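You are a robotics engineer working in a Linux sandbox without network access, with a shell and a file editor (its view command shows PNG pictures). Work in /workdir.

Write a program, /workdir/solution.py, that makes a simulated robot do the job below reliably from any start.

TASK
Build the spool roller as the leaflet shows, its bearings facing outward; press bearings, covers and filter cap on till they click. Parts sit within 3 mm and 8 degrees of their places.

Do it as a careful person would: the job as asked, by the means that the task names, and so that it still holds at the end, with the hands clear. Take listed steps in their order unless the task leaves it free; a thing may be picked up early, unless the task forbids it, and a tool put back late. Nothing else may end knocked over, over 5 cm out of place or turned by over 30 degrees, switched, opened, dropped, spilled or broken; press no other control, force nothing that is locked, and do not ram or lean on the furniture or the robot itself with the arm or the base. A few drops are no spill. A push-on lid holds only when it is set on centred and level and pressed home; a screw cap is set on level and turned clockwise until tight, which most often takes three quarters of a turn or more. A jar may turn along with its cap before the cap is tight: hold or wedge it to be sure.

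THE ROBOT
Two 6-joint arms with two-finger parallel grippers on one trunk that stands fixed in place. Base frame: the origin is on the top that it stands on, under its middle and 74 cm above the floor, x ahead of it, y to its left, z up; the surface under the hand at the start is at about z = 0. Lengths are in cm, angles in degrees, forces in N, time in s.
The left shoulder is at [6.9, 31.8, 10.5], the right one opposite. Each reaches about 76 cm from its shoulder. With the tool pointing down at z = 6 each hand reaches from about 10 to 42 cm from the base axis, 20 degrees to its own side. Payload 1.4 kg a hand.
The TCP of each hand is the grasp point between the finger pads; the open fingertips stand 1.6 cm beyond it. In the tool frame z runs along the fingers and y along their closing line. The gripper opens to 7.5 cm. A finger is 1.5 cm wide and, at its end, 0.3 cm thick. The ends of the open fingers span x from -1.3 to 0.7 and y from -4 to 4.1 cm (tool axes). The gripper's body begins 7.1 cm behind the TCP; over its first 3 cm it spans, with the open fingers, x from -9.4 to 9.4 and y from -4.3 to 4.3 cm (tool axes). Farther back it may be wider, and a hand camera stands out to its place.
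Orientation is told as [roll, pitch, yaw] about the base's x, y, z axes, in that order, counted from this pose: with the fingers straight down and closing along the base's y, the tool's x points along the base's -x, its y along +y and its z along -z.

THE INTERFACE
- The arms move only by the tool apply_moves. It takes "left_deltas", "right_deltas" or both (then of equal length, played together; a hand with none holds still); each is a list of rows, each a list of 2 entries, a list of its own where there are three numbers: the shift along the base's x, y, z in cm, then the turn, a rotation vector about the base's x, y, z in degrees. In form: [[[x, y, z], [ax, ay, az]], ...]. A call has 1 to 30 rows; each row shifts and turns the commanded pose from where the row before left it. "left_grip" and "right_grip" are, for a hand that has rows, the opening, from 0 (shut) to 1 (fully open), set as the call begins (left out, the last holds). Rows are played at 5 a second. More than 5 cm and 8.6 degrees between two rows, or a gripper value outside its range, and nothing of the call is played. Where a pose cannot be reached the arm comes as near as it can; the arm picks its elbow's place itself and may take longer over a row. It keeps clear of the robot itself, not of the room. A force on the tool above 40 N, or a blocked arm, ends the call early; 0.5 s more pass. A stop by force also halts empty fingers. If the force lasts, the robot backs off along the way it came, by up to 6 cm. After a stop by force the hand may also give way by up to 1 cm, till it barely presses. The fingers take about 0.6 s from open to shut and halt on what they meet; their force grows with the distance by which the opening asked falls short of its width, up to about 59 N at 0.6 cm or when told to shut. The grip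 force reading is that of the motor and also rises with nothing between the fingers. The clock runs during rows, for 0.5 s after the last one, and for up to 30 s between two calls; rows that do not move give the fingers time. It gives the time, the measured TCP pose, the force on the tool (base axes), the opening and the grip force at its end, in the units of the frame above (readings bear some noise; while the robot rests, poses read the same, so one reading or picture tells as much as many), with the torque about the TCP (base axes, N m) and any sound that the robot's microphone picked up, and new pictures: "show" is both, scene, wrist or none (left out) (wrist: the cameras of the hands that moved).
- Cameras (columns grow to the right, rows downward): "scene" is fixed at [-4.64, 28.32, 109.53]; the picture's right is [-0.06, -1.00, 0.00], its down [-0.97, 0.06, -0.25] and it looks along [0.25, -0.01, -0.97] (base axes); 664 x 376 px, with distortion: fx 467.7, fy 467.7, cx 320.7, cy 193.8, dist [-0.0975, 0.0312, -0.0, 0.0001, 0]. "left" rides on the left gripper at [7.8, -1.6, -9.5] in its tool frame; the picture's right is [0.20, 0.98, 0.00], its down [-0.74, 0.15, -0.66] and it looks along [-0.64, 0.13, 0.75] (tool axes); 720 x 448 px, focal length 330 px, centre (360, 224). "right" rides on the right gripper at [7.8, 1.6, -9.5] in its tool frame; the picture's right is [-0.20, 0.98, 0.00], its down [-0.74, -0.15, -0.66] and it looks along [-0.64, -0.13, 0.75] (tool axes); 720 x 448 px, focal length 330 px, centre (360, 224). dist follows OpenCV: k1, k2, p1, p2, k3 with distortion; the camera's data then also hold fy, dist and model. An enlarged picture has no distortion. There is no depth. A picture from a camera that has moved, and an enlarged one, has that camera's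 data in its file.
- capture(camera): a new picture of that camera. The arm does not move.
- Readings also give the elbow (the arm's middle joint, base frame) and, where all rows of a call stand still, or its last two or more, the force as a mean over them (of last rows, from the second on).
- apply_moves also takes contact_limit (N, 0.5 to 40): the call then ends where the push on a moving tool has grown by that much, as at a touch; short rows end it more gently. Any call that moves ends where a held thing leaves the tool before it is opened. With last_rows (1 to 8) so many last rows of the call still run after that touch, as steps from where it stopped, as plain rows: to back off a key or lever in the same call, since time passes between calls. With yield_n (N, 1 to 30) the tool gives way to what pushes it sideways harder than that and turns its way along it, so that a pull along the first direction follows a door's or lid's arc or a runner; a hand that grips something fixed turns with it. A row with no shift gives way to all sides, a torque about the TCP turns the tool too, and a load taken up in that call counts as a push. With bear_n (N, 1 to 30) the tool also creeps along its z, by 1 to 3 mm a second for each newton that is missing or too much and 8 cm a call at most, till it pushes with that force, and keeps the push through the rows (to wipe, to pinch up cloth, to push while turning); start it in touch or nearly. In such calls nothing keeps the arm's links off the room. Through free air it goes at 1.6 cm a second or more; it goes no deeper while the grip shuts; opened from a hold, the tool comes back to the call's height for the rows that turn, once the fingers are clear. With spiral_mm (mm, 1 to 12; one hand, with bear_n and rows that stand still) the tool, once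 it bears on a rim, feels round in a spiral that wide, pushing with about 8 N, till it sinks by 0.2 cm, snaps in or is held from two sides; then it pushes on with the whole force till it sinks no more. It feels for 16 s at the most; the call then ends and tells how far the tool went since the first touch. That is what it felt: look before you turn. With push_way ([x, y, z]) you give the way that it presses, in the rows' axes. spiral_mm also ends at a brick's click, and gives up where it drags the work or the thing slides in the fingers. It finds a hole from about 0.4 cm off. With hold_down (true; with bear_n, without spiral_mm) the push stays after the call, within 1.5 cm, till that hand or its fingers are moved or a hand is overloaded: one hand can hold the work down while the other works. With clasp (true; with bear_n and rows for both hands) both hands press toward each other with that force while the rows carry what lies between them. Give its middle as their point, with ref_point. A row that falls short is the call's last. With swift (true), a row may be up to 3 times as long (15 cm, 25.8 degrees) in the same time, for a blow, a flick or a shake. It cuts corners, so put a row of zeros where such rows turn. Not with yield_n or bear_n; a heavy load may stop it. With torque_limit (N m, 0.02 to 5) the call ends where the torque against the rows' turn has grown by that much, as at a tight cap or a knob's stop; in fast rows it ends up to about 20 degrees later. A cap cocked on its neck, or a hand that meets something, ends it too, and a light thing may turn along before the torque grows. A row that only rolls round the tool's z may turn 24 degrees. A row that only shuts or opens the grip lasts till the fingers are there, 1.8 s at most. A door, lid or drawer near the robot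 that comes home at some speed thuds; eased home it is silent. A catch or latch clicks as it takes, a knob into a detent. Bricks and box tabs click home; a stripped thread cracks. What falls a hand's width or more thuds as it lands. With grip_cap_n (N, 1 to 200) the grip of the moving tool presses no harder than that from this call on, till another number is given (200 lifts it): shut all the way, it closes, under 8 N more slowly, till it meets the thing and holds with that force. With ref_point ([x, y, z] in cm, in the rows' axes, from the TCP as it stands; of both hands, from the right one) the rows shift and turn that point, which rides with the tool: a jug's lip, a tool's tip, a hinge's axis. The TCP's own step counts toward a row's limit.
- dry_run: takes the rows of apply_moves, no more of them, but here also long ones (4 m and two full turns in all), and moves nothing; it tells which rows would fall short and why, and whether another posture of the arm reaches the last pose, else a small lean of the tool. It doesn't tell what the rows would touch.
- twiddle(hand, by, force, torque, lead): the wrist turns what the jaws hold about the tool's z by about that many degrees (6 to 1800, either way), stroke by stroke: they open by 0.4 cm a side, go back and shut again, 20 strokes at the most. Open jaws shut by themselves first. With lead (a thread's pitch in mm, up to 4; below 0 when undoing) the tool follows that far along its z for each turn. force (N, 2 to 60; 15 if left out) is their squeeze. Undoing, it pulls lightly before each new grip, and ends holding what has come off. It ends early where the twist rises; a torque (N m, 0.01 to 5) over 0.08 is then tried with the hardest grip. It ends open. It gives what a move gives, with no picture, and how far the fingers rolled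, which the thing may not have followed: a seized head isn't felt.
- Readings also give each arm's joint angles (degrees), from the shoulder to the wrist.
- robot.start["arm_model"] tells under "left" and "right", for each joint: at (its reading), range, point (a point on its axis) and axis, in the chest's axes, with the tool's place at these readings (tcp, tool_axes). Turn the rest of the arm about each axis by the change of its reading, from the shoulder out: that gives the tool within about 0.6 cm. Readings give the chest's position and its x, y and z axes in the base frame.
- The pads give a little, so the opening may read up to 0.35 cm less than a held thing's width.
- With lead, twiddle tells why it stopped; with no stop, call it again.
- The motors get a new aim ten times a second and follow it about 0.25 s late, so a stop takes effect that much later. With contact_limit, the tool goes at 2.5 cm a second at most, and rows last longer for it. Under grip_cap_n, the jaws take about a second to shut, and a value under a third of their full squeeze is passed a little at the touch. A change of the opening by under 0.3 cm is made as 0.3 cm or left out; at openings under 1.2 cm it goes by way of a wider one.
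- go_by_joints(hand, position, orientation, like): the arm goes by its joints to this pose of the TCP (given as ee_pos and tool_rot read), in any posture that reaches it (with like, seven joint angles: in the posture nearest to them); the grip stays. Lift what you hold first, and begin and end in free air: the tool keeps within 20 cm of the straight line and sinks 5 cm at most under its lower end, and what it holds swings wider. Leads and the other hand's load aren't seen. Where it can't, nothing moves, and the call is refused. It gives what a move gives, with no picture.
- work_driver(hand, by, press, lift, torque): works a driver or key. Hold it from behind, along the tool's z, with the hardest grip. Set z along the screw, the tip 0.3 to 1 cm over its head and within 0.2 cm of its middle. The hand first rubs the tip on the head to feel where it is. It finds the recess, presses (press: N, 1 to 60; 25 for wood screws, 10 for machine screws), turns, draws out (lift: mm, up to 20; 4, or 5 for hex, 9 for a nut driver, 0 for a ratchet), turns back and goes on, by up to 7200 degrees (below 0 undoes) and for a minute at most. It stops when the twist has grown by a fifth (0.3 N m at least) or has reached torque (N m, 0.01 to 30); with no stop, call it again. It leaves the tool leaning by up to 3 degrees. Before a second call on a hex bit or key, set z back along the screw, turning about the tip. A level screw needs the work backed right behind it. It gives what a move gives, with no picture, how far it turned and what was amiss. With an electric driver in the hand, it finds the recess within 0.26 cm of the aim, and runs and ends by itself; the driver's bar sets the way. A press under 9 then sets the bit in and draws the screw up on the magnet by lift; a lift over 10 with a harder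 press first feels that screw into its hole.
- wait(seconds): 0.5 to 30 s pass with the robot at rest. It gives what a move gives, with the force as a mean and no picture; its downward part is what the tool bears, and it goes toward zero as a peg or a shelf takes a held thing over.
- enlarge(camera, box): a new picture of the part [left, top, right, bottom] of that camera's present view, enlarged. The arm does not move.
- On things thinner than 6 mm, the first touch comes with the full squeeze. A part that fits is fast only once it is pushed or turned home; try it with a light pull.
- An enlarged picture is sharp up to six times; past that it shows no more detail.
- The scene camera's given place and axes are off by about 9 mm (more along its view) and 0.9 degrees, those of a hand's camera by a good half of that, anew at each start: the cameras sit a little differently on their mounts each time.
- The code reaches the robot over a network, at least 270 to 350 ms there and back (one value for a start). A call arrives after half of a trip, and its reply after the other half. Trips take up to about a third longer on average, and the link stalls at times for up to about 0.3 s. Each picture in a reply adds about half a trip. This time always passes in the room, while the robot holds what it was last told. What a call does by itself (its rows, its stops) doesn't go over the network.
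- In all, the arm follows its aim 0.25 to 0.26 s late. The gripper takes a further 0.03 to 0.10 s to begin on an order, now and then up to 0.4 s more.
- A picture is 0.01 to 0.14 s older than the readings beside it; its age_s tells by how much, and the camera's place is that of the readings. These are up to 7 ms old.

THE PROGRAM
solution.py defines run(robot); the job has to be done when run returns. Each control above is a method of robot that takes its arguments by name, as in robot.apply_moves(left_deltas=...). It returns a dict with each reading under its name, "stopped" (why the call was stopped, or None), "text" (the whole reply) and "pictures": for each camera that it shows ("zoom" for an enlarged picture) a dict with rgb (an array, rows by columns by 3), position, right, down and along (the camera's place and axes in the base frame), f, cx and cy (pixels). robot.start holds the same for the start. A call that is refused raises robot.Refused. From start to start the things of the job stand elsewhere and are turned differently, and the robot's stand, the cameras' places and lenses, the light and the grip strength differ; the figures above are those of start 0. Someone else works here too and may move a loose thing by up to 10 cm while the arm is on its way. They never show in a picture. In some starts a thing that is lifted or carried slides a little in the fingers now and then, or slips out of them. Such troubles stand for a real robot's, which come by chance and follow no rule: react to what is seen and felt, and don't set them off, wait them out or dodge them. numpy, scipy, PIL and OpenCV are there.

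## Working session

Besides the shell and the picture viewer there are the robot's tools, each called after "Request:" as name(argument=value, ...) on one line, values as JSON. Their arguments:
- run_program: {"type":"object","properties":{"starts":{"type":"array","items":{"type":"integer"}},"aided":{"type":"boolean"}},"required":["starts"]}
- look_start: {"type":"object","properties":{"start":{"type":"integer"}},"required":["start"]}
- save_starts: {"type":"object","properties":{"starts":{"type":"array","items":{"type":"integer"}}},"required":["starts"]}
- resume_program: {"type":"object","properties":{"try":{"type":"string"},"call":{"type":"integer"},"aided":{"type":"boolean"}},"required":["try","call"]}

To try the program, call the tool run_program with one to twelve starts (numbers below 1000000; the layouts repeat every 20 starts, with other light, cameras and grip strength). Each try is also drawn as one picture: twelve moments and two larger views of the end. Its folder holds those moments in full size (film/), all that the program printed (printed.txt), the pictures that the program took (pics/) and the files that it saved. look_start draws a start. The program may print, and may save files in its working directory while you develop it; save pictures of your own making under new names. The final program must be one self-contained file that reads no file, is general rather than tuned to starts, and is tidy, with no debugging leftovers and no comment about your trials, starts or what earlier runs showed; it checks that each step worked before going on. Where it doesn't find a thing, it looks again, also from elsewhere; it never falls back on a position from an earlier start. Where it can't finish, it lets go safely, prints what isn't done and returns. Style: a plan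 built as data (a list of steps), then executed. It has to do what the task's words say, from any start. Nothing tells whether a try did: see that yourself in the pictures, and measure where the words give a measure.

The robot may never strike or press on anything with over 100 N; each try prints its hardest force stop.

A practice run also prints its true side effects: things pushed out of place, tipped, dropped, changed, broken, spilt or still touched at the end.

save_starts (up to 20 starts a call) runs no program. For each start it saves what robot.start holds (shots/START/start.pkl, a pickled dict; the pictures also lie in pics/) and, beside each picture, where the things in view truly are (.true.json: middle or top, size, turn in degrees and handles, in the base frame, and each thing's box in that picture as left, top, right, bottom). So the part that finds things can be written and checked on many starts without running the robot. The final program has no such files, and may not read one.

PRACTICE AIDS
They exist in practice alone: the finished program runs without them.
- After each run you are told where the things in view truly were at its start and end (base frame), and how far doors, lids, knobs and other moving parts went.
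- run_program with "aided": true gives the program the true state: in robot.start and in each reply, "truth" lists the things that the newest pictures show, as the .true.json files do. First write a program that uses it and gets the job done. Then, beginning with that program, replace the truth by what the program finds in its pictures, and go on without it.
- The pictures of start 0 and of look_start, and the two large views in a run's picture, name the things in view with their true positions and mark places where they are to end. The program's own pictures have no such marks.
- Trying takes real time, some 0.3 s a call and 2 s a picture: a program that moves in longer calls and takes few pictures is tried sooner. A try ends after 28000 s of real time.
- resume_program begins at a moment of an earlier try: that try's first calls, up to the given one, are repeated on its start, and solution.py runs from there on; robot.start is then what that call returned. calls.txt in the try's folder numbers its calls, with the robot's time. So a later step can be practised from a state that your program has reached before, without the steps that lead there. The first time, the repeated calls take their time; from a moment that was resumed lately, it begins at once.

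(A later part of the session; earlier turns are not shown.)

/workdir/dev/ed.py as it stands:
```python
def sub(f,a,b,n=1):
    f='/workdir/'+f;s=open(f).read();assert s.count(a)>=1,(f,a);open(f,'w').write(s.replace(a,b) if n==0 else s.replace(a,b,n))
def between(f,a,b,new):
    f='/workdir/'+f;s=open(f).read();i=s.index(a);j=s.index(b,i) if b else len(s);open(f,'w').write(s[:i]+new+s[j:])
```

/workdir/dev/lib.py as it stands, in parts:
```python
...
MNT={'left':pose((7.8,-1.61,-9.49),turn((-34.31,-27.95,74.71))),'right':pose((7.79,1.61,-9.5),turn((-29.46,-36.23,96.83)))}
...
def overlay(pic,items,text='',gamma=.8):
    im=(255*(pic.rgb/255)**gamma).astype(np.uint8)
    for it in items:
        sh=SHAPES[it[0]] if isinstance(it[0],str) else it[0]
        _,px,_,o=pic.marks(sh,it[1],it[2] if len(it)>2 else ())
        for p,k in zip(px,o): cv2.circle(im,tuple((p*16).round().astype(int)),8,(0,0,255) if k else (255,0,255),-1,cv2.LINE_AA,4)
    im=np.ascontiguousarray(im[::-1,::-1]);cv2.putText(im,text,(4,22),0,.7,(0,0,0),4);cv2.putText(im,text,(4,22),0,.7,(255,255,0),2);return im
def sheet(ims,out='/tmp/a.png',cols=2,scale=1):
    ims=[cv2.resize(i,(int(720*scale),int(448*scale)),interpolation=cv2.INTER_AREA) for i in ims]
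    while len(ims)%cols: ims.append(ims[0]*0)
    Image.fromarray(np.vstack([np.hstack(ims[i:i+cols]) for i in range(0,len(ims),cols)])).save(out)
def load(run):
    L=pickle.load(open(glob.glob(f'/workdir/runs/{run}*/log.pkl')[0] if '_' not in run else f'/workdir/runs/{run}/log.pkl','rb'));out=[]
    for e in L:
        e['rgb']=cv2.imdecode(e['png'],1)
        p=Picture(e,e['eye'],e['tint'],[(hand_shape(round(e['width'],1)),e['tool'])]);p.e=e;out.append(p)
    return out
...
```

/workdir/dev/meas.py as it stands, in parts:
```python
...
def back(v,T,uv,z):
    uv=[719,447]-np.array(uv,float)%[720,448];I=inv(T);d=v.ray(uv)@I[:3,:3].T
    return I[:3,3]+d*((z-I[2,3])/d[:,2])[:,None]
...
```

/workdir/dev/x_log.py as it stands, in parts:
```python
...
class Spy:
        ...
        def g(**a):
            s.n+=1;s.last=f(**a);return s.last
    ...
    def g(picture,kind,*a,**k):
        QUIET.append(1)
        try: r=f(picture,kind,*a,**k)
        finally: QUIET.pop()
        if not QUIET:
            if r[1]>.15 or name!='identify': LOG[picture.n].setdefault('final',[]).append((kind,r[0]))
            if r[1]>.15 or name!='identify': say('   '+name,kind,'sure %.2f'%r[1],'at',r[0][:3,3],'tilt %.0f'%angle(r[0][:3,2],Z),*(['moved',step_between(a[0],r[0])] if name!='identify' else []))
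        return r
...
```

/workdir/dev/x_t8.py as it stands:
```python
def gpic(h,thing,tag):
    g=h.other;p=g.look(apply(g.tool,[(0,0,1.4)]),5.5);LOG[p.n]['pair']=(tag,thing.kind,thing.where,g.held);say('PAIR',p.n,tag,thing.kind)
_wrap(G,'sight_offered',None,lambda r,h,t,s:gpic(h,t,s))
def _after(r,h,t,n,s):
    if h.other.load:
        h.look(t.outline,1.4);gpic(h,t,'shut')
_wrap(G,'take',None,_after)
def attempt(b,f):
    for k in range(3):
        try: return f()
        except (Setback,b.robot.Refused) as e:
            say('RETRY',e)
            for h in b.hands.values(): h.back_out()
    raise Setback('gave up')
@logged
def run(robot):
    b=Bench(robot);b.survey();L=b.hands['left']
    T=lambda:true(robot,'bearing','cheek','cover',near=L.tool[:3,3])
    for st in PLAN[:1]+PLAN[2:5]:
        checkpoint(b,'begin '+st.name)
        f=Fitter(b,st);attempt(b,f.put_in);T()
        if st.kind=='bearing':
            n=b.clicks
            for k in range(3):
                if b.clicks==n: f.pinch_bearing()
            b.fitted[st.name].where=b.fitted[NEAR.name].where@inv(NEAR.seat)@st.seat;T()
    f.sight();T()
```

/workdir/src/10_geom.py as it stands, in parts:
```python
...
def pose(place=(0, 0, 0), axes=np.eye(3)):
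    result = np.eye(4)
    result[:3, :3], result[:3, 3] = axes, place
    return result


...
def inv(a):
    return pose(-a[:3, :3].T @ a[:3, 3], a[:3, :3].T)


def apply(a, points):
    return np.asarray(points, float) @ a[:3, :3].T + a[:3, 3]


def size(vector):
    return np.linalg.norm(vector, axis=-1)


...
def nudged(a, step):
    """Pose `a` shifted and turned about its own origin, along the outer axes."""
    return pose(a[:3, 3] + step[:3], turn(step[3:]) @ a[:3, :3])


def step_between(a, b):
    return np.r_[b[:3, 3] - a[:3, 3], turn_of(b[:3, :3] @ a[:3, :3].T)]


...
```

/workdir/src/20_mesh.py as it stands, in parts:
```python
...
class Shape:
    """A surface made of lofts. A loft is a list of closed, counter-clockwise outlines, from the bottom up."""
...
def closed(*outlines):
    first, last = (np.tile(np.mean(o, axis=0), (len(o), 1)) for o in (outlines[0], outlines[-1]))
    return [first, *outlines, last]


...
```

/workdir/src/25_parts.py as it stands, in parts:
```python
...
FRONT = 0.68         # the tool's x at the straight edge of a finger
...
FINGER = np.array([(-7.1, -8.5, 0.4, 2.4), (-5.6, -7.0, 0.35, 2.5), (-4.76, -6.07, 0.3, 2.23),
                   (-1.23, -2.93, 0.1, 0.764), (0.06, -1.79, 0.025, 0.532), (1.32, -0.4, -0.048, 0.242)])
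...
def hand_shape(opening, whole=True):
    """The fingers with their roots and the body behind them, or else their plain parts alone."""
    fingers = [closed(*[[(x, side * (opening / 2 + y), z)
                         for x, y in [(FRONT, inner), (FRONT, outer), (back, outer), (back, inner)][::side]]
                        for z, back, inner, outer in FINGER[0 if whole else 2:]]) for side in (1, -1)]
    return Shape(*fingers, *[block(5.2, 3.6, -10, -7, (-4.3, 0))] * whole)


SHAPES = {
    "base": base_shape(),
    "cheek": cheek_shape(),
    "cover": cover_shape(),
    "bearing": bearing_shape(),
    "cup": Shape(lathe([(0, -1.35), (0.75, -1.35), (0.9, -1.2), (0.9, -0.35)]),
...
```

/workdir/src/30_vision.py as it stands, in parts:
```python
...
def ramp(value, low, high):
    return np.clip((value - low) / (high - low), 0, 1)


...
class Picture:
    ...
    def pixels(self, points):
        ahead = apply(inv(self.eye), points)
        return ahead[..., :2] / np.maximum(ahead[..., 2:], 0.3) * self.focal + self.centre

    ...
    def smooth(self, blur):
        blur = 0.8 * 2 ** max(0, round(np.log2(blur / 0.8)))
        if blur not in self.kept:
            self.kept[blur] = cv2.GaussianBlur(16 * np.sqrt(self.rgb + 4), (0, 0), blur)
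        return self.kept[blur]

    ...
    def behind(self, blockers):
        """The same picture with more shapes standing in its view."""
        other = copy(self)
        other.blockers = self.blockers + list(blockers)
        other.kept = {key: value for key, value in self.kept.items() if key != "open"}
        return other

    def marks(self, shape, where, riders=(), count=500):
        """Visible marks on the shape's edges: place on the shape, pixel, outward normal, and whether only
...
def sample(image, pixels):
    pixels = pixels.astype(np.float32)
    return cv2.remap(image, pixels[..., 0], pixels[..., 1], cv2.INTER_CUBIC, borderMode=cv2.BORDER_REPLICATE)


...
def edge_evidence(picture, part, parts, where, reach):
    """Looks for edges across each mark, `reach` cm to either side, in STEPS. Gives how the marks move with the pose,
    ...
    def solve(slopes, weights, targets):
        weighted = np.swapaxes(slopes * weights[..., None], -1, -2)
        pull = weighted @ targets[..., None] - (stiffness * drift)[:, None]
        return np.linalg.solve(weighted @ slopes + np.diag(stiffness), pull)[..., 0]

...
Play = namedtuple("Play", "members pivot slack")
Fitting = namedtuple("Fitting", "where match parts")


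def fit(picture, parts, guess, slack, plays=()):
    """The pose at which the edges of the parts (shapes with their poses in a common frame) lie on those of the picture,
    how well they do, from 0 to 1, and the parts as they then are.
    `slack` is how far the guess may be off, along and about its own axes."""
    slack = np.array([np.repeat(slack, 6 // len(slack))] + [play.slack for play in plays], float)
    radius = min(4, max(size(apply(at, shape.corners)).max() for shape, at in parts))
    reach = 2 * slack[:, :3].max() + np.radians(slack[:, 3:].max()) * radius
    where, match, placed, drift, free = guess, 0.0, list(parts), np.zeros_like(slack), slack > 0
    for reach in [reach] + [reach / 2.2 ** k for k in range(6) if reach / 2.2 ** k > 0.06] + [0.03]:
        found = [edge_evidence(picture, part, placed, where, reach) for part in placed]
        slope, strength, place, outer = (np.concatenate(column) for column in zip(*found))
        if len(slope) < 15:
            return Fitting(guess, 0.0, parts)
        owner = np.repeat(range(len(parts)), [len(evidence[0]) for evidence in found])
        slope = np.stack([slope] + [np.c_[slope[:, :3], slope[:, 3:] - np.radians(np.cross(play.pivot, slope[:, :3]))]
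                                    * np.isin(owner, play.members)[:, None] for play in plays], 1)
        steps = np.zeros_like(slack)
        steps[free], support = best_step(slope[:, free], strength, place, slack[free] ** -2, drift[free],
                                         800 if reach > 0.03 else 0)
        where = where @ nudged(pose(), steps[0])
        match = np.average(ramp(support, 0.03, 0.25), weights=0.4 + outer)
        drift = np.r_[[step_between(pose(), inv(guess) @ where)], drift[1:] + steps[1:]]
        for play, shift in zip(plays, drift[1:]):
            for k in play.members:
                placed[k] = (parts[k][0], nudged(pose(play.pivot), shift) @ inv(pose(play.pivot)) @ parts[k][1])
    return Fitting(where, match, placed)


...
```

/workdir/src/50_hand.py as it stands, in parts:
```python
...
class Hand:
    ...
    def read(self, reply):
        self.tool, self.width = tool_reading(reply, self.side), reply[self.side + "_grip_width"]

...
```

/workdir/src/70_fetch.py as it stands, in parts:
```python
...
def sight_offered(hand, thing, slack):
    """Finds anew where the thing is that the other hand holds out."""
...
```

View /tmp/a.png

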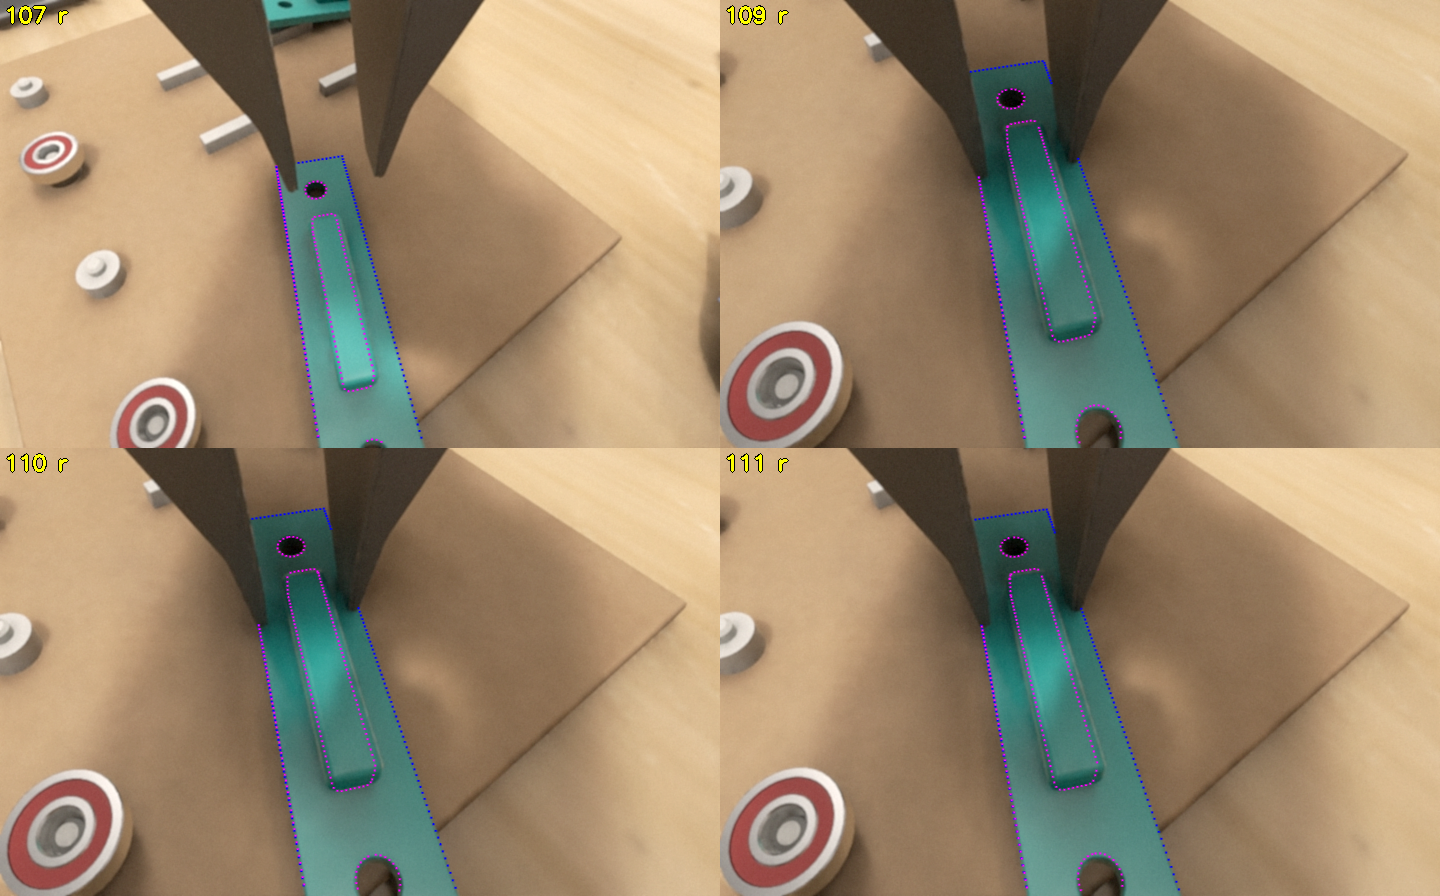

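```bash
cd /workdir && cat > /tmp/q.py <<'E'
exec(open('/workdir/dev/lib.py').read())
ims=[]
for run in ('019_start5',):
  P=load(run)
  for n,p in enumerate(P):
    if p.e.get('pair',[0])[0]=='shut':
        tag,kind,where,gheld=p.e['pair'];q=P[n-1]
        th=p.e['tool']@gheld;tk=th@inv(where)@q.e['tool']
        ims+=[overlay(q,[(kind,where)],f'{n-1} taker'),overlay(p,[(kind,th),(hand_shape(round(q.e['width'],1),False),tk)],f'{n} giver')]
print(len(ims));sheet(ims[:8],cols=2,scale=.85)
E
python /tmp/q.py
```

```text
12
```

View /tmp/a.png

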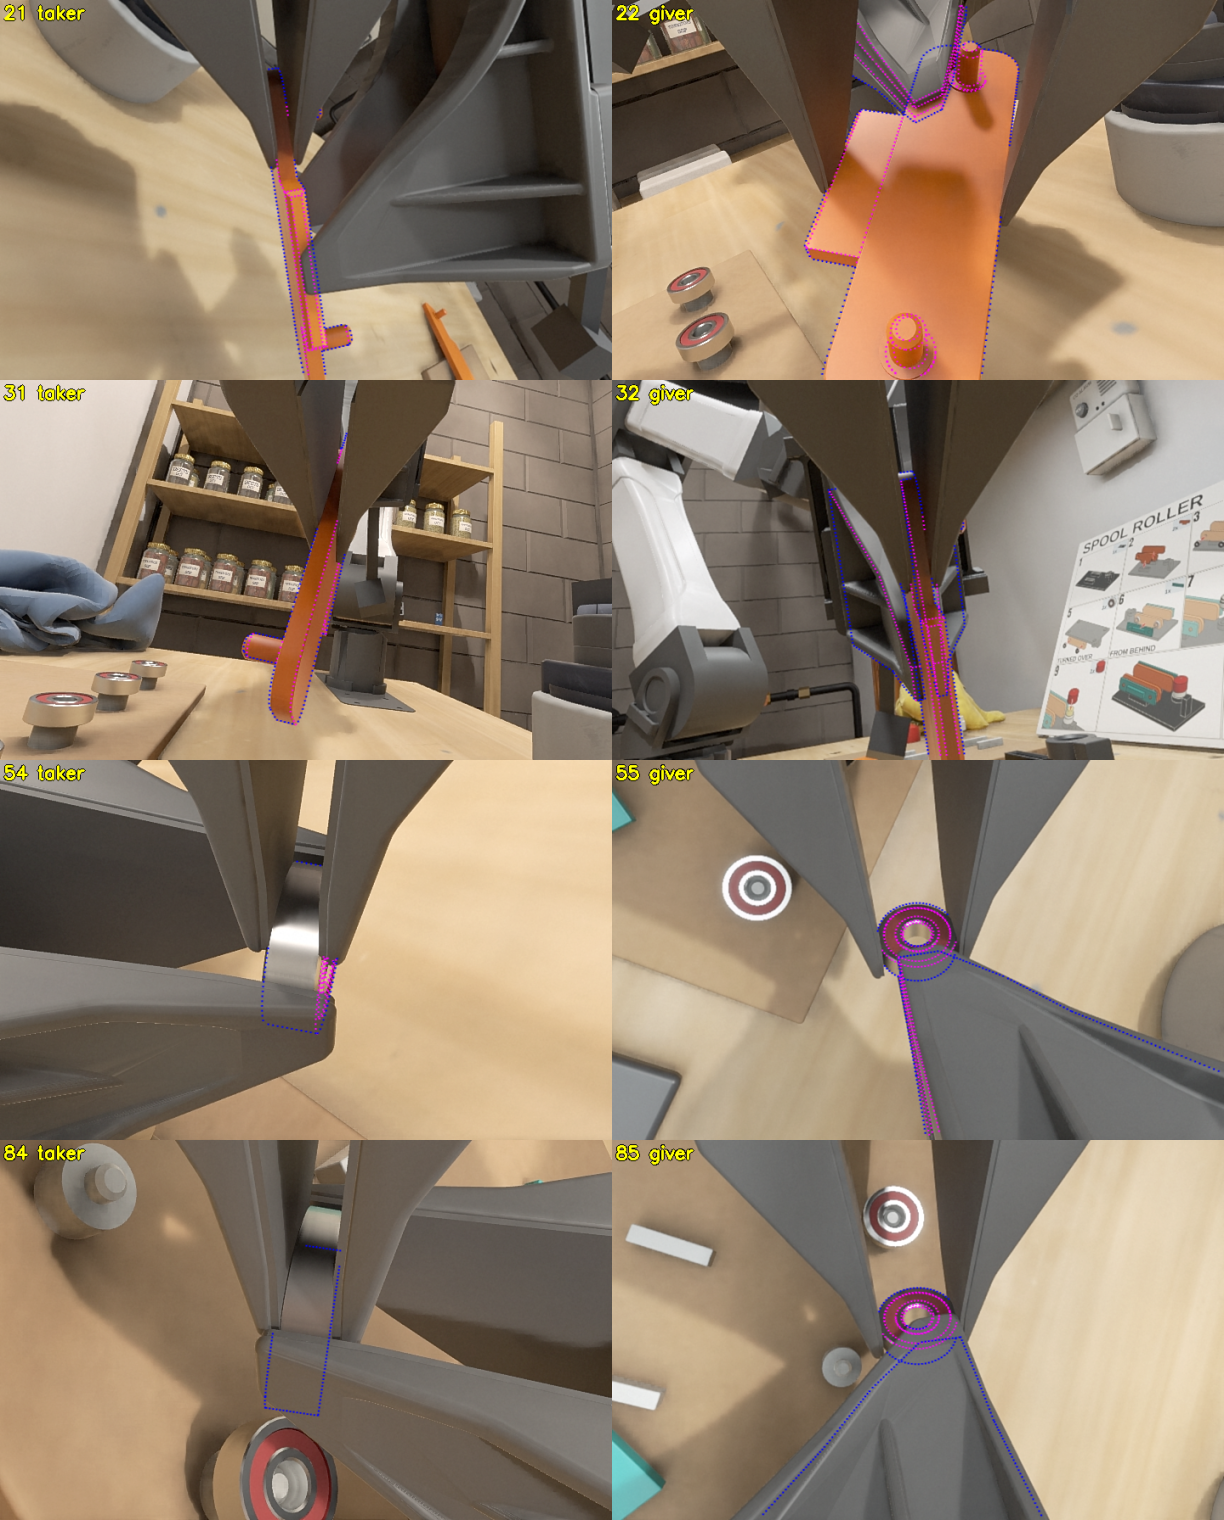

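```bash
cd /workdir && python - <<'E'
exec(open('dev/ed.py').read())
V='src/30_vision.py'
sub(V,'''Fitting = namedtuple("Fitting", "where match parts")


def fit(picture, parts, guess, slack, plays=()):''','''# A second picture, from a camera that rides with the parts and has them at `anchor`, of a shape that stands at `where`.
LookBack = namedtuple("LookBack", "picture anchor shape where")
Fitting = namedtuple("Fitting", "where match parts")


def fit(picture, parts, guess, slack, plays=(), back=None):''')
sub(V,'''        slope, strength, place, outer = (np''','''        if back:
            part = (back.shape, inv(where) @ back.where)
            slope, *rest = edge_evidence(back.picture, part, [part], back.anchor, reach)
            found.append((-slope, *rest))
        slope, strength, place, outer = (np''')
sub(V,"np.repeat(range(len(parts)), ","np.repeat(range(len(found)), ")
sub(V,'''    for reach in [reach] + [reach / 2.2 ** k for k in range(6) if reach / 2.2 ** k > 0.06] + [0.03]:''','''    finest = 0.3 if back else 0.03
    for reach in [reach] + [reach / 2.2 ** k for k in range(6) if reach / 2.2 ** k > finest + 0.03] + [finest]:''')
sub(V,"800 if reach > 0.03 else 0","800 if reach > finest else 0")
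E
cat > dev/t_pair.py <<'E'
exec(open('/workdir/dev/lib.py').read())
def pairs(runs):
  for run in runs:
    P=load(run)
    for n,p in enumerate(P):
      if 'pair' in p.e: yield run,n,P[n-1],p
def joint(q,p,guess,slack):
    tag,kind,where,gheld=p.e['pair'];th=p.e['tool']@gheld
    both=[(SHAPES[kind],pose()),(hand_shape(round(p.e['width'],1),False),inv(gheld))]
    return fit(q,both,guess,slack,back=LookBack(p.behind([(SHAPES[kind],th)]),th,hand_shape(round(q.e['width'],1),False),q.e['tool']))
def draw(q,p,where,t):
    tag,kind,_,gheld=p.e['pair'];th=p.e['tool']@gheld;tk=th@inv(where)@q.e['tool']
    return [overlay(q,[(kind,where),(hand_shape(round(p.e['width'],1),False),where@inv(gheld))],t),overlay(p,[(kind,th),(hand_shape(round(q.e['width'],1),False),tk)])]
if __name__=='__main__':
  line=''
  for run,n,q,p in pairs(sys.argv[1:]):
    tag,kind,where,gheld=p.e['pair']
    first=tag==(1.2,5)
    if first: print(line);guess=p.e['tool']@gheld;line=f'{run[-1]} {n} {kind[:3]} {q.e["side"][0]}'
    R=[joint(q,p,guess,(.25,3) if tag=='shut' or tag[0]<.2 else tag) for _ in range(2)];r=max(R,key=lambda r:r.match)
    line+=' | m%.0f d%.0f mv%.0f o%.0f'%(100*r.match,100*size((R[0].where-R[1].where)[:3,3]),100*size((r.where-guess)[:3,3]),100*size((r.where-where)[:3,3]));guess=r.where
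  print(line)
E
time python dev/t_pair.py 019_start5 019_start0 | cut -c1-170
```

```text
5 16 che r | m79 d0 mv125 o7 | m79 d1 mv5 o4 | m86 d1 mv4 o1 | m85 d0 mv1 o2
5 26 che l | m79 d0 mv99 o5 | m81 d1 mv14 o10 | m80 d1 mv7 o24 | m80 d0 mv14 o37
5 47 bea l | m83 d5 mv60 o22 | m91 d2 mv25 o5 | m91 d7 mv5 o8 | m84 d1 mv19 o11 | m82 d0 mv9 o19
5 71 bea l | m82 d0 mv116 o45 | m90 d5 mv34 o27 | m90 d18 mv19 o33 | m90 d3 mv23 o24 | m86 d2 mv55 o16 | m84 d1 mv41 o19 | m86 d5 mv28 o25 | m87 d0 mv56 o65
5 89 bea r | m87 d1 mv55 o92 | m88 d1 mv15 o59 | m92 d1 mv21 o71
5 97 bea r | m81 d5 mv34 o6 | m82 d2 mv9 o7 | m83 d0 mv18 o4 | m76 d1 mv6 o16 | m77 d3 mv15 o12 | m77 d2 mv10 o16
5 111 bea l | m84 d1 mv119 o54 | m90 d6 mv40 o35 | m87 d0 mv30 o30 | m88 d2 mv34 o28 | m86 d3 mv23 o32 | m87 d0 mv15 o37
0 17 che r | m69 d14 mv153 o124 | m77 d3 mv114 o14 | m79 d1 mv13 o9 | m78 d19 mv8 o11 | m78 d1 mv19 o29
0 29 che l | m77 d49 mv40 o70 | m79 d2 mv16 o18 | m82 d3 mv3 o17 | m79 d0 mv26 o3 | m73 d9 mv27 o29
0 53 bea l | m86 d41 mv112 o40 | m92 d1 mv27 o13 | m89 d0 mv21 o16 | m88 d0 mv8 o16
0 75 bea l | m86 d30 mv104 o15 | m89 d8 mv27 o53 | m86 d1 mv19 o11 | m88 d1 mv18 o17 | m87 d6 mv14 o21 | m86 d0 mv22 o19 | m84 d0 mv17 o42 | m86 d1 mv7 o42
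0 93 bea r | m81 d18 mv85 o26 | m79 d2 mv20 o59 | m75 d45 mv40 o70
0 101 bea r | m85 d5 mv114 o62 | m82 d1 mv17 o30 | m83 d1 mv4 o35 | m76 d6 mv11 o25 | m80 d0 mv8 o34
0 113 bea l | m77 d70 mv43 o47 | m86 d1 mv47 o57 | m85 d1 mv15 o138 | m84 d9 mv7 o165 | m86 d4 mv11 o158 | m89 d12 mv6 o93 | m84 d0 mv6 o97
0 129 bea l | m84 d4 mv69 o19 | m89 d0 mv14 o10 | m79 d2 mv13 o75 | m81 d3 mv19 o124 | m79 d1 mv42 o111 | m81 d44 mv62 o52
real	0m19.318s
user	0m32.838s
sys	0m1.926s
```

```bash
cd /workdir && cat > /tmp/q.py <<'E'
__name__='x'
exec(open('/workdir/dev/t_pair.py').read())
ims=[]
for run,n,q,p in pairs(['019_start0']):
    tag,kind,where,gheld=p.e['pair']
    if tag==(1.2,5): guess=p.e['tool']@gheld
    r=max([joint(q,p,guess,(.25,3) if tag=='shut' or tag[0]<.2 else tag) for _ in range(2)],key=lambda r:r.match);guess=r.where
    if n in (37,97,119,137): ims+=draw(q,p,r.where,f'{n} {r.match:.2f}')
sheet(ims,cols=2,scale=.8)
E
python /tmp/q.py
```

```text
(no output)
```

View /tmp/a.png

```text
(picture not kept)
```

```bash
cd /workdir
cat dev/cal.py | head -40; cat > /tmp/q.py <<'E'
exec(open('/workdir/dev/lib.py').read())
D={'left':[],'right':[]}
for run in ['019_start%d'%k for k in (0,2,3,5)]+[g.split('/')[-1] for g in glob.glob('/workdir/runs/007_*')]:
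    L=pickle.load(open(f'/workdir/runs/{run}/log.pkl','rb'))
    for side in D:
        e=[e for e in L if e['side']==side][-1];D[side].append(step_between(MNT[side],inv(e['tool'])@e['eye']))
for s in D: print(s,len(D[s]),np.mean(D[s],0),np.std(D[s],0))
E
python /tmp/q.py
```

```text
exec(open('/workdir/dev/meas.py').read());exec(open('/workdir/dev/lib.py').read())
def view(p):
    return V(dict(rgb=p.rgb,f=p.focal,cx=p.centre[0]+.5,cy=p.centre[1]+.5,position=p.eye[:3,3],right=p.eye[:3,0],down=p.eye[:3,1],along=p.eye[:3,2]))
def cal(items,make,dims,free,**k):
    vs=[view(p) for p,_,_ in items];Ts=[inv(p.eye)@w for p,w,_ in items]
    occ=[[(s,inv(p.eye)@a) for s,a in p.blockers+list(o)] for p,_,o in items]
    d,Ts=joint(vs,Ts,make,dims,free,occ=occ,**k)
    return d,[p.eye@T for (p,_,_),T in zip(items,Ts)]
left 12 [ 0.1   0.02 -0.22  0.03  0.02  0.03] [0.42 0.26 0.59 0.25 0.3  0.23]
right 12 [ 0.12 -0.13  0.09  0.07  0.15  0.05] [0.37 0.18 0.38 0.25 0.4  0.33]
```

```bash
cd /workdir && cat > /tmp/q.py <<'E'
__name__='x'
exec(open('/workdir/dev/t_pair.py').read())
def rect(p,T,w,sgn,txt):
    s=60;zs,xs=np.meshgrid(np.arange(-8,2.4,1/s),np.arange(1.3,-5.2,-1/s))
    ys=sgn*(w/2+np.interp(zs,FINGER[:,0],FINGER[:,2]))
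    px=p.pixels(apply(T,np.stack([xs,ys,zs],-1))).astype(np.float32)
    im=cv2.remap(p.rgb,px[...,0],px[...,1],cv2.INTER_CUBIC);im=(255*(np.clip(im,0,255)/255)**.6).astype(np.uint8)
    P=lambda z,x:(int((z+8)*s),int((1.3-x)*s))
    for z in range(-8,3):
        for x in range(-5,2): cv2.circle(im,P(z,x),2 if (z,x)!=(0,0) else 4,(255,0,0),-1)
    pts=[P(z,FRONT) for z in FINGER[:,0]]+[P(z,b) for z,b in FINGER[::-1,:2]]
    cv2.polylines(im,[np.array(pts)],True,(0,0,255),1);cv2.putText(im,txt,(4,22),0,.7,(255,255,0),2);return im
ims=[]
for run,n,q,p in pairs(['019_start0','019_start5']):
    tag,kind,where,gheld=p.e['pair']
    if tag==(1.2,5): guess=p.e['tool']@gheld
    if (run[-1],n) not in [('0',113),('0',115),('0',117),('0',119),('5',16),('5',18),('5',20),('5',22),('5',47),('5',49),('5',51),('5',53),('5',55)]: continue
    r=max([joint(q,p,guess,(.25,3) if tag=='shut' or tag[0]<.2 else tag) for _ in range(2)],key=lambda r:r.match);guess=r.where
    th=p.e['tool']@gheld;tk=th@inv(r.where)@q.e['tool'];g=r.where@inv(gheld)
    if n in (119,22,55):
        ims+=[rect(q,g,p.e['width'],np.sign(apply(inv(g),q.eye[:3,3])[1]),f'{n} giver fingers'),rect(p,tk,q.e['width'],np.sign(apply(inv(tk),p.eye[:3,3])[1]),f'{n} taker fingers')]
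sheet(ims,cols=2,scale=.9)
E
python /tmp/q.py
```

```text
(no output)
```

View /tmp/a.png

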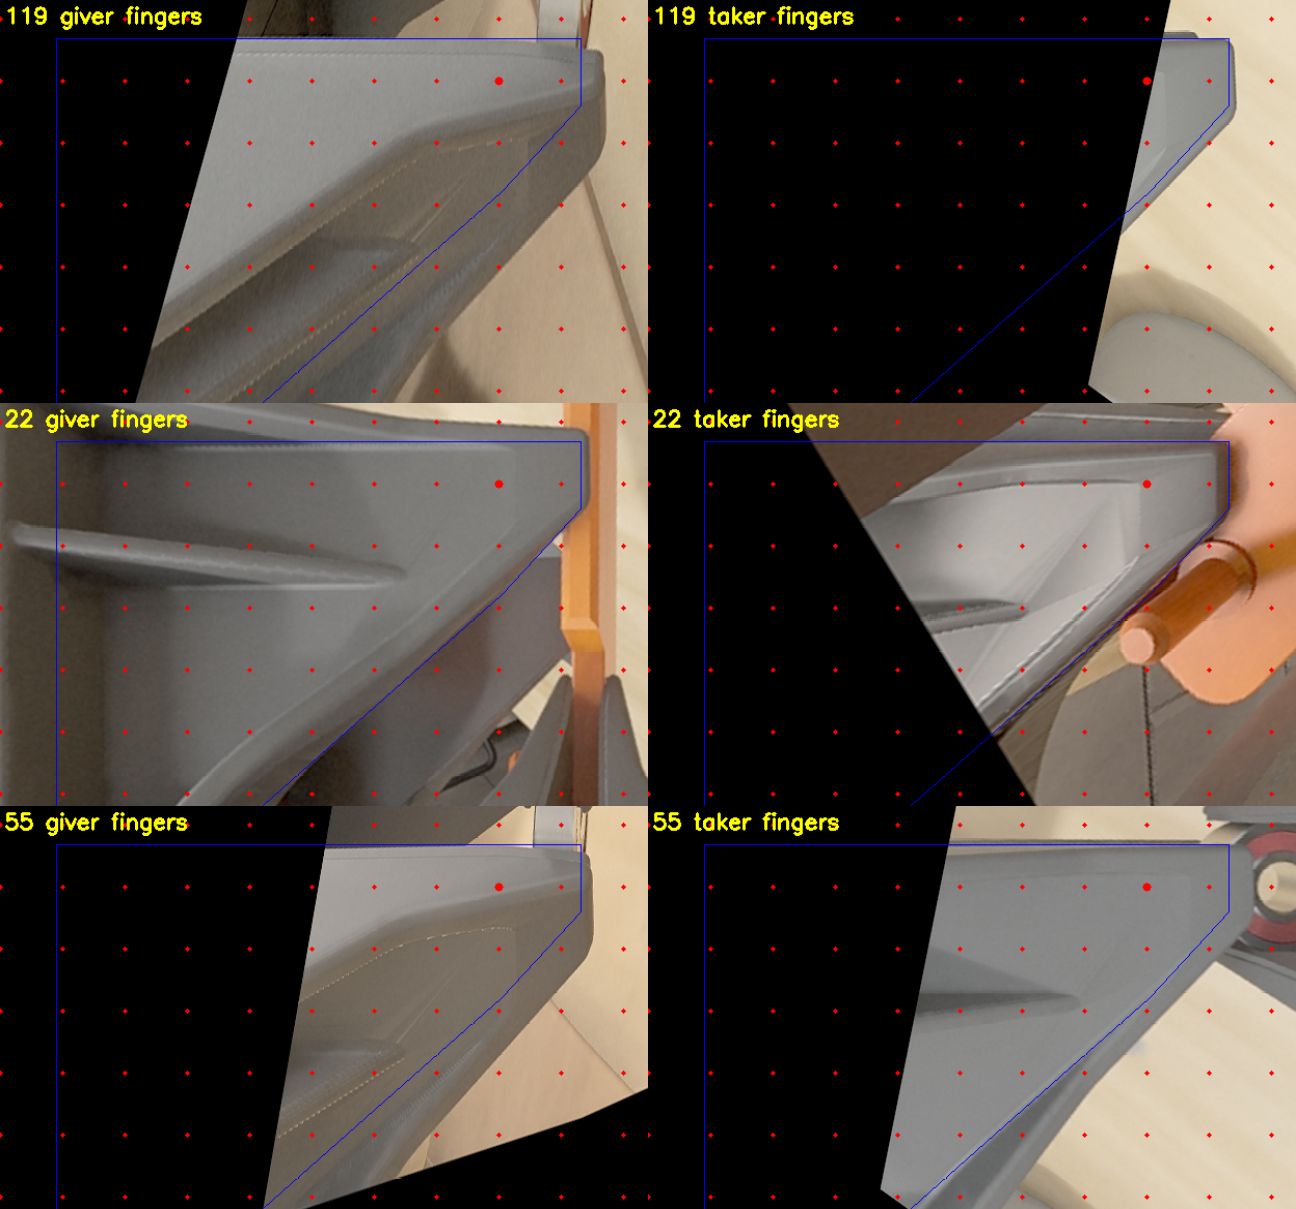

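```bash
cd /workdir && sed -n '/^def joint/,/^def [a-i k-z]/p' dev/meas.py | head -50; grep -n "^def \|^class " dev/meas.py
```

```text
def joint(views,Ts,make,dims,free,ranges=(8,5,3,2,2),occ=None,pri=.3):
    dims=dict(dims);d0=dict(dims);Ts=list(Ts)
    for rng in ranges:
        sh=make(**dims);obs=[]
        for i,(v,T) in enumerate(zip(views,Ts)):
            e,t,uv,n=marks(v,sh,T,occ=occ[i] if occ else ());q,w=search(v,uv,n,rng)
            P=sh.on_edges(e,t)[0]
            dP=np.array([(make(**{**dims,k:dims[k]+1e-3}).on_edges(e,t)[0]-P)/1e-3 for k in free]).reshape(len(free),len(P),3)
            obs.append((P,dP,q,n,w))
        nf=len(free)
        def res(x):
            r=[(x[:nf]+np.array([dims[k]-d0[k] for k in free]))/pri]
            for i,(P,dP,q,n,w) in enumerate(obs):
                T=nudged(Ts[i],x[nf+6*i:nf+6*i+6])
                r.append(((views[i].px(apply(T,P+np.tensordot(x[:nf],dP,1)))-q)*n).sum(1)*w)
            return np.concatenate(r)
        o=least_squares(res,np.zeros(nf+6*len(Ts)),loss='cauchy',f_scale=rng/5,x_scale='jac',max_nfev=40)
        for i,k in enumerate(free): dims[k]+=o.x[i]
        Ts=[nudged(T,o.x[nf+6*i:nf+6*i+6]) for i,T in enumerate(Ts)]
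    print('med res',np.median(np.abs(o.fun[o.fun!=0])).round(2),{k:round(float(dims[k]),3) for k in free})
    return dims,Ts
def draw(views,shs,Ts,out,cols=2,scale=1):
6:class V:
13:def load(path):
15:def marks(v,sh,T,sp=4,occ=()):
23:def search(v,uv,n,rng):
35:def joint(views,Ts,make,dims,free,ranges=(8,5,3,2,2),occ=None,pri=.3):
56:def draw(views,shs,Ts,out,cols=2,scale=1):
64:def pnp(v,P,uv,T0,rot=True):
69:def back(v,T,uv,z):
73:def defaults(f): return {k:p.default for k,p in inspect.signature(f).parameters.items()}
74:def bundle(vs,T0,obs,d,free,pri=.5):
```

```bash
cd /workdir && cat > dev/cal_finger.py <<'E'
__name__='x'
exec(open('/workdir/dev/t_pair.py').read())
import os
# z, front, back, inner, outer
T0=np.array([(-5.6,.68,-7.,.35,2.5),(-4.76,.68,-6.07,.3,2.23),(-3,.68,-4.5,.2,1.5),(-1.23,.68,-2.93,.1,.764),(.06,.68,-1.79,.025,.532),(.9,.68,-.95,-.02,.36),(1.35,.62,-.55,-.04,.26),(1.55,.42,-.35,-.02,.2)])
def mk(T,w):
    def sec(z,f,b,i,o):
        c=min(.07,.25*(o-i));return [(f-c,i),(f,i+c),(f,o-c),(f-c,o),(b+c,o),(b,o-c),(b,i+c),(b+c,i)]
    s=Shape(*[closed(*[[(x+1e-3*np.sin(7*k+j),side*(w/2+y),r[0]) for j,(x,y) in enumerate(sec(*r)[::side])] for k,r in enumerate(T)])[1:] for side in (1,-1)]);s.sharp[:]=False;return s
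def search(p,px,n,rng):
    st=np.linspace(-rng,rng,33);line=px[:,None]+n[:,None]*st[:,None];im=p.smooth(.8);t=n[:,None,::-1]*[1,-1]
    c=size(sum(sample(im,line+k*t+n[:,None])-sample(im,line+k*t-n[:,None]) for k in(-1.5,0,1.5)))/3
    pk=np.zeros_like(c);pk[:,1:-1]=(c[:,1:-1]>c[:,:-2])&(c[:,1:-1]>=c[:,2:])
    s=pk*c*np.exp(-.5*(st/rng*1.3)**2);k=s.argmax(1);m=c[np.arange(len(k)),k]*(s.max(1)>0)
    return st[k],ramp(m,6,22)
runs=['019_start%d'%k for k in (0,2,3,5)];poses=[];views=[];mount={}
for run in runs:
    P=load(run)
    for p in P:
        key=(run,p.e['side'])
        if key not in mount: mount[key]=len(poses);e=[q for q in P if q.e['side']==key[1]][-1];poses.append(inv(e.eye)@e.e['tool']);views+=[(p,mount[key],None,p.e['width'],None)]*3
    k=0
    for _,n,q,p in pairs([run]):
        tag,kind,where,gheld=p.e['pair']
        if tag==(1.2,5): guess=p.e['tool']@gheld
        r=joint(q,p,guess,(.25,3) if tag=='shut' or tag[0]<.2 else tag);guess=r.where;k+=1
        if k%3!=2: continue
        poses.append(inv(q.e['tool'])@r.where@inv(gheld));j=len(poses)-1
        for a,b,sg,th in ((q,p,1,r.where),(p,q,-1,p.e['tool']@gheld)):
            m=mount[run,a.e['side']];occ=(SHAPES[kind],inv(a.eye)@th)
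            views+=[(a,m,None,a.e['width'],occ),(a,m,(j,sg),b.e['width'],occ)]
print(len(views));T=T0.copy();nT=T.size
for it,rng in enumerate((.3,.25,.2,.15,.15,.1,.1,.07,.07,.07)):
    N=nT+6*len(poses);H=np.zeros((N,N));g=np.zeros(N);R=[]
    for p,m,pr,w,occ in views:
        c=copy(p);c.eye=pose();A=poses[m];B=pose() if not pr else poses[pr[0]] if pr[1]>0 else inv(poses[pr[0]])
        c.blockers=([occ] if occ else [])+([(hand_shape(round(p.e['width'],1)),A)] if pr else [])
        pts,px,n,o=c.marks(mk(T,w),A@B,count=250)
        if len(pts)<10: continue
        sc=p.focal/13;d,wt=search(c,px,n,max(rng*sc,2));wt=wt*(.3+.7*o)
        cam=apply(A@B,pts);sl=np.c_[n,-(n*cam[:,:2]).sum(1)/cam[:,2]]*p.focal/cam[:,2:]/sc;d=d/sc
        sa=sl@A[:3,:3];sb=sa@B[:3,:3];pa=apply(B,pts);J=np.zeros((len(d),N))
        J[:,nT+6*m:nT+6*m+6]=np.c_[sa,np.radians(np.cross(pa,sa))]
        if pr: J[:,nT+6*pr[0]:nT+6*pr[0]+6]=np.c_[sb,np.radians(np.cross(pts,sb))] if pr[1]>0 else -np.c_[sa,np.radians(np.cross(pa,sa))]
        hat=np.stack([np.interp(pts[:,2],T[:,0],e) for e in np.eye(len(T))],1);v=hat@T
        u=np.clip((pts[:,0]-v[:,2])/(v[:,1]-v[:,2]),0,1);t=np.clip((np.abs(pts[:,1])-w/2-v[:,3])/(v[:,4]-v[:,3]),0,1);sy=sb[:,1]*np.sign(pts[:,1])
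        J[:,:nT]=(hat[:,:,None]*np.c_[sb[:,2],sb[:,0]*u,sb[:,0]*(1-u),sy*(1-t),sy*t][:,None]).reshape(len(d),-1)
        W=wt/(1+(d/(rng/4))**2)/.1**2;H+=J.T@(J*W[:,None]);g+=J.T@(W*d);R.append(np.abs(d[wt>.5]))
    sd=np.tile([.05,.05,.15,.05,.1],(len(T),1));sd[1:4,1]=1e-4;sd[-1,0]=1e-4
    pr=np.r_[sd.ravel()**-2,np.tile([4,4,4,.2,.2,.2],len(poses))];g[:nT]-=pr[:nT]*(T-T0).ravel()
    x=np.linalg.solve(H+np.diag(pr),g);T=T+x[:nT].reshape(T.shape);poses=[a@nudged(pose(),s) for a,s in zip(poses,x[nT:].reshape(-1,6))]
    print(it,'%.3f'%np.median(np.concatenate(R)),end='; ')
np.set_printoptions(precision=3);print();print(T)
for k,m in mount.items(): e=[q for q in load(k[0]) if q.e['side']==k[1]][-1];print(k,step_between(inv(e.e['tool'])@e.eye,inv(poses[m])),step_between(MNT[k[1]],inv(poses[m]))[3:])
ims=[]
for p,m,pr,w,occ in [v for v in views if v[2]][5::17][:5]+[views[0]]:
    c=copy(p);c.eye=pose();c.blockers=[];B=pose() if not pr else poses[pr[0]] if pr[1]>0 else inv(poses[pr[0]])
    ims.append(overlay(c,[(mk(T,w),poses[m]@B),(mk(T,p.e['width']),poses[m])]))
sheet(ims,cols=2)
E
time python dev/cal_finger.py
```

```text
184
0 0.037; 1 0.000; 2 0.000; 3 0.009; 4 0.009; 5 0.006; 6 0.006; 7 0.004; 8 0.004; 9 0.004; 
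[[-5.564  0.69  -7.18   0.347  2.598]
 [-4.746  0.68  -6.132  0.295  2.271]
 [-2.989  0.68  -4.57   0.191  1.527]
 [-1.22   0.68  -2.983  0.082  0.777]
 [ 0.069  0.662 -1.827  0.003  0.55 ]
 [ 0.912  0.66  -1.067 -0.003  0.4  ]
 [ 1.431  0.651 -0.607 -0.002  0.308]
 [ 1.55   0.454 -0.406  0.013  0.212]]
('019_start0', 'right') [ 0.008 -0.002  0.072 -0.04  -0.432  0.018] [ 0.058 -0.23   0.087]
('019_start0', 'left') [ 0.026 -0.013  0.09  -0.011 -0.516 -0.067] [-0.16  -0.866 -0.239]
('019_start2', 'right') [-0.008  0.009  0.069  0.004 -0.363  0.049] [0.496 0.229 0.246]
('019_start2', 'left') [ 0.02   0.007  0.097  0.056 -0.551 -0.012] [-0.017 -0.444  0.013]
('019_start3', 'right') [ 0.006 -0.016  0.061 -0.065 -0.388 -0.034] [-0.449 -1.077 -0.323]
('019_start3', 'left') [-0.001 -0.002  0.079  0.034 -0.421 -0.046] [ 0.17   0.069 -0.375]
('019_start5', 'right') [ 0.007 -0.005  0.079 -0.032 -0.445  0.001] [-0.165 -0.016 -0.196]
('019_start5', 'left') [ 0.008 -0.016  0.098 -0.021 -0.432 -0.083] [ 0.233 -0.634 -0.38 ]
real	0m38.012s
user	0m55.647s
sys	0m3.400s
```

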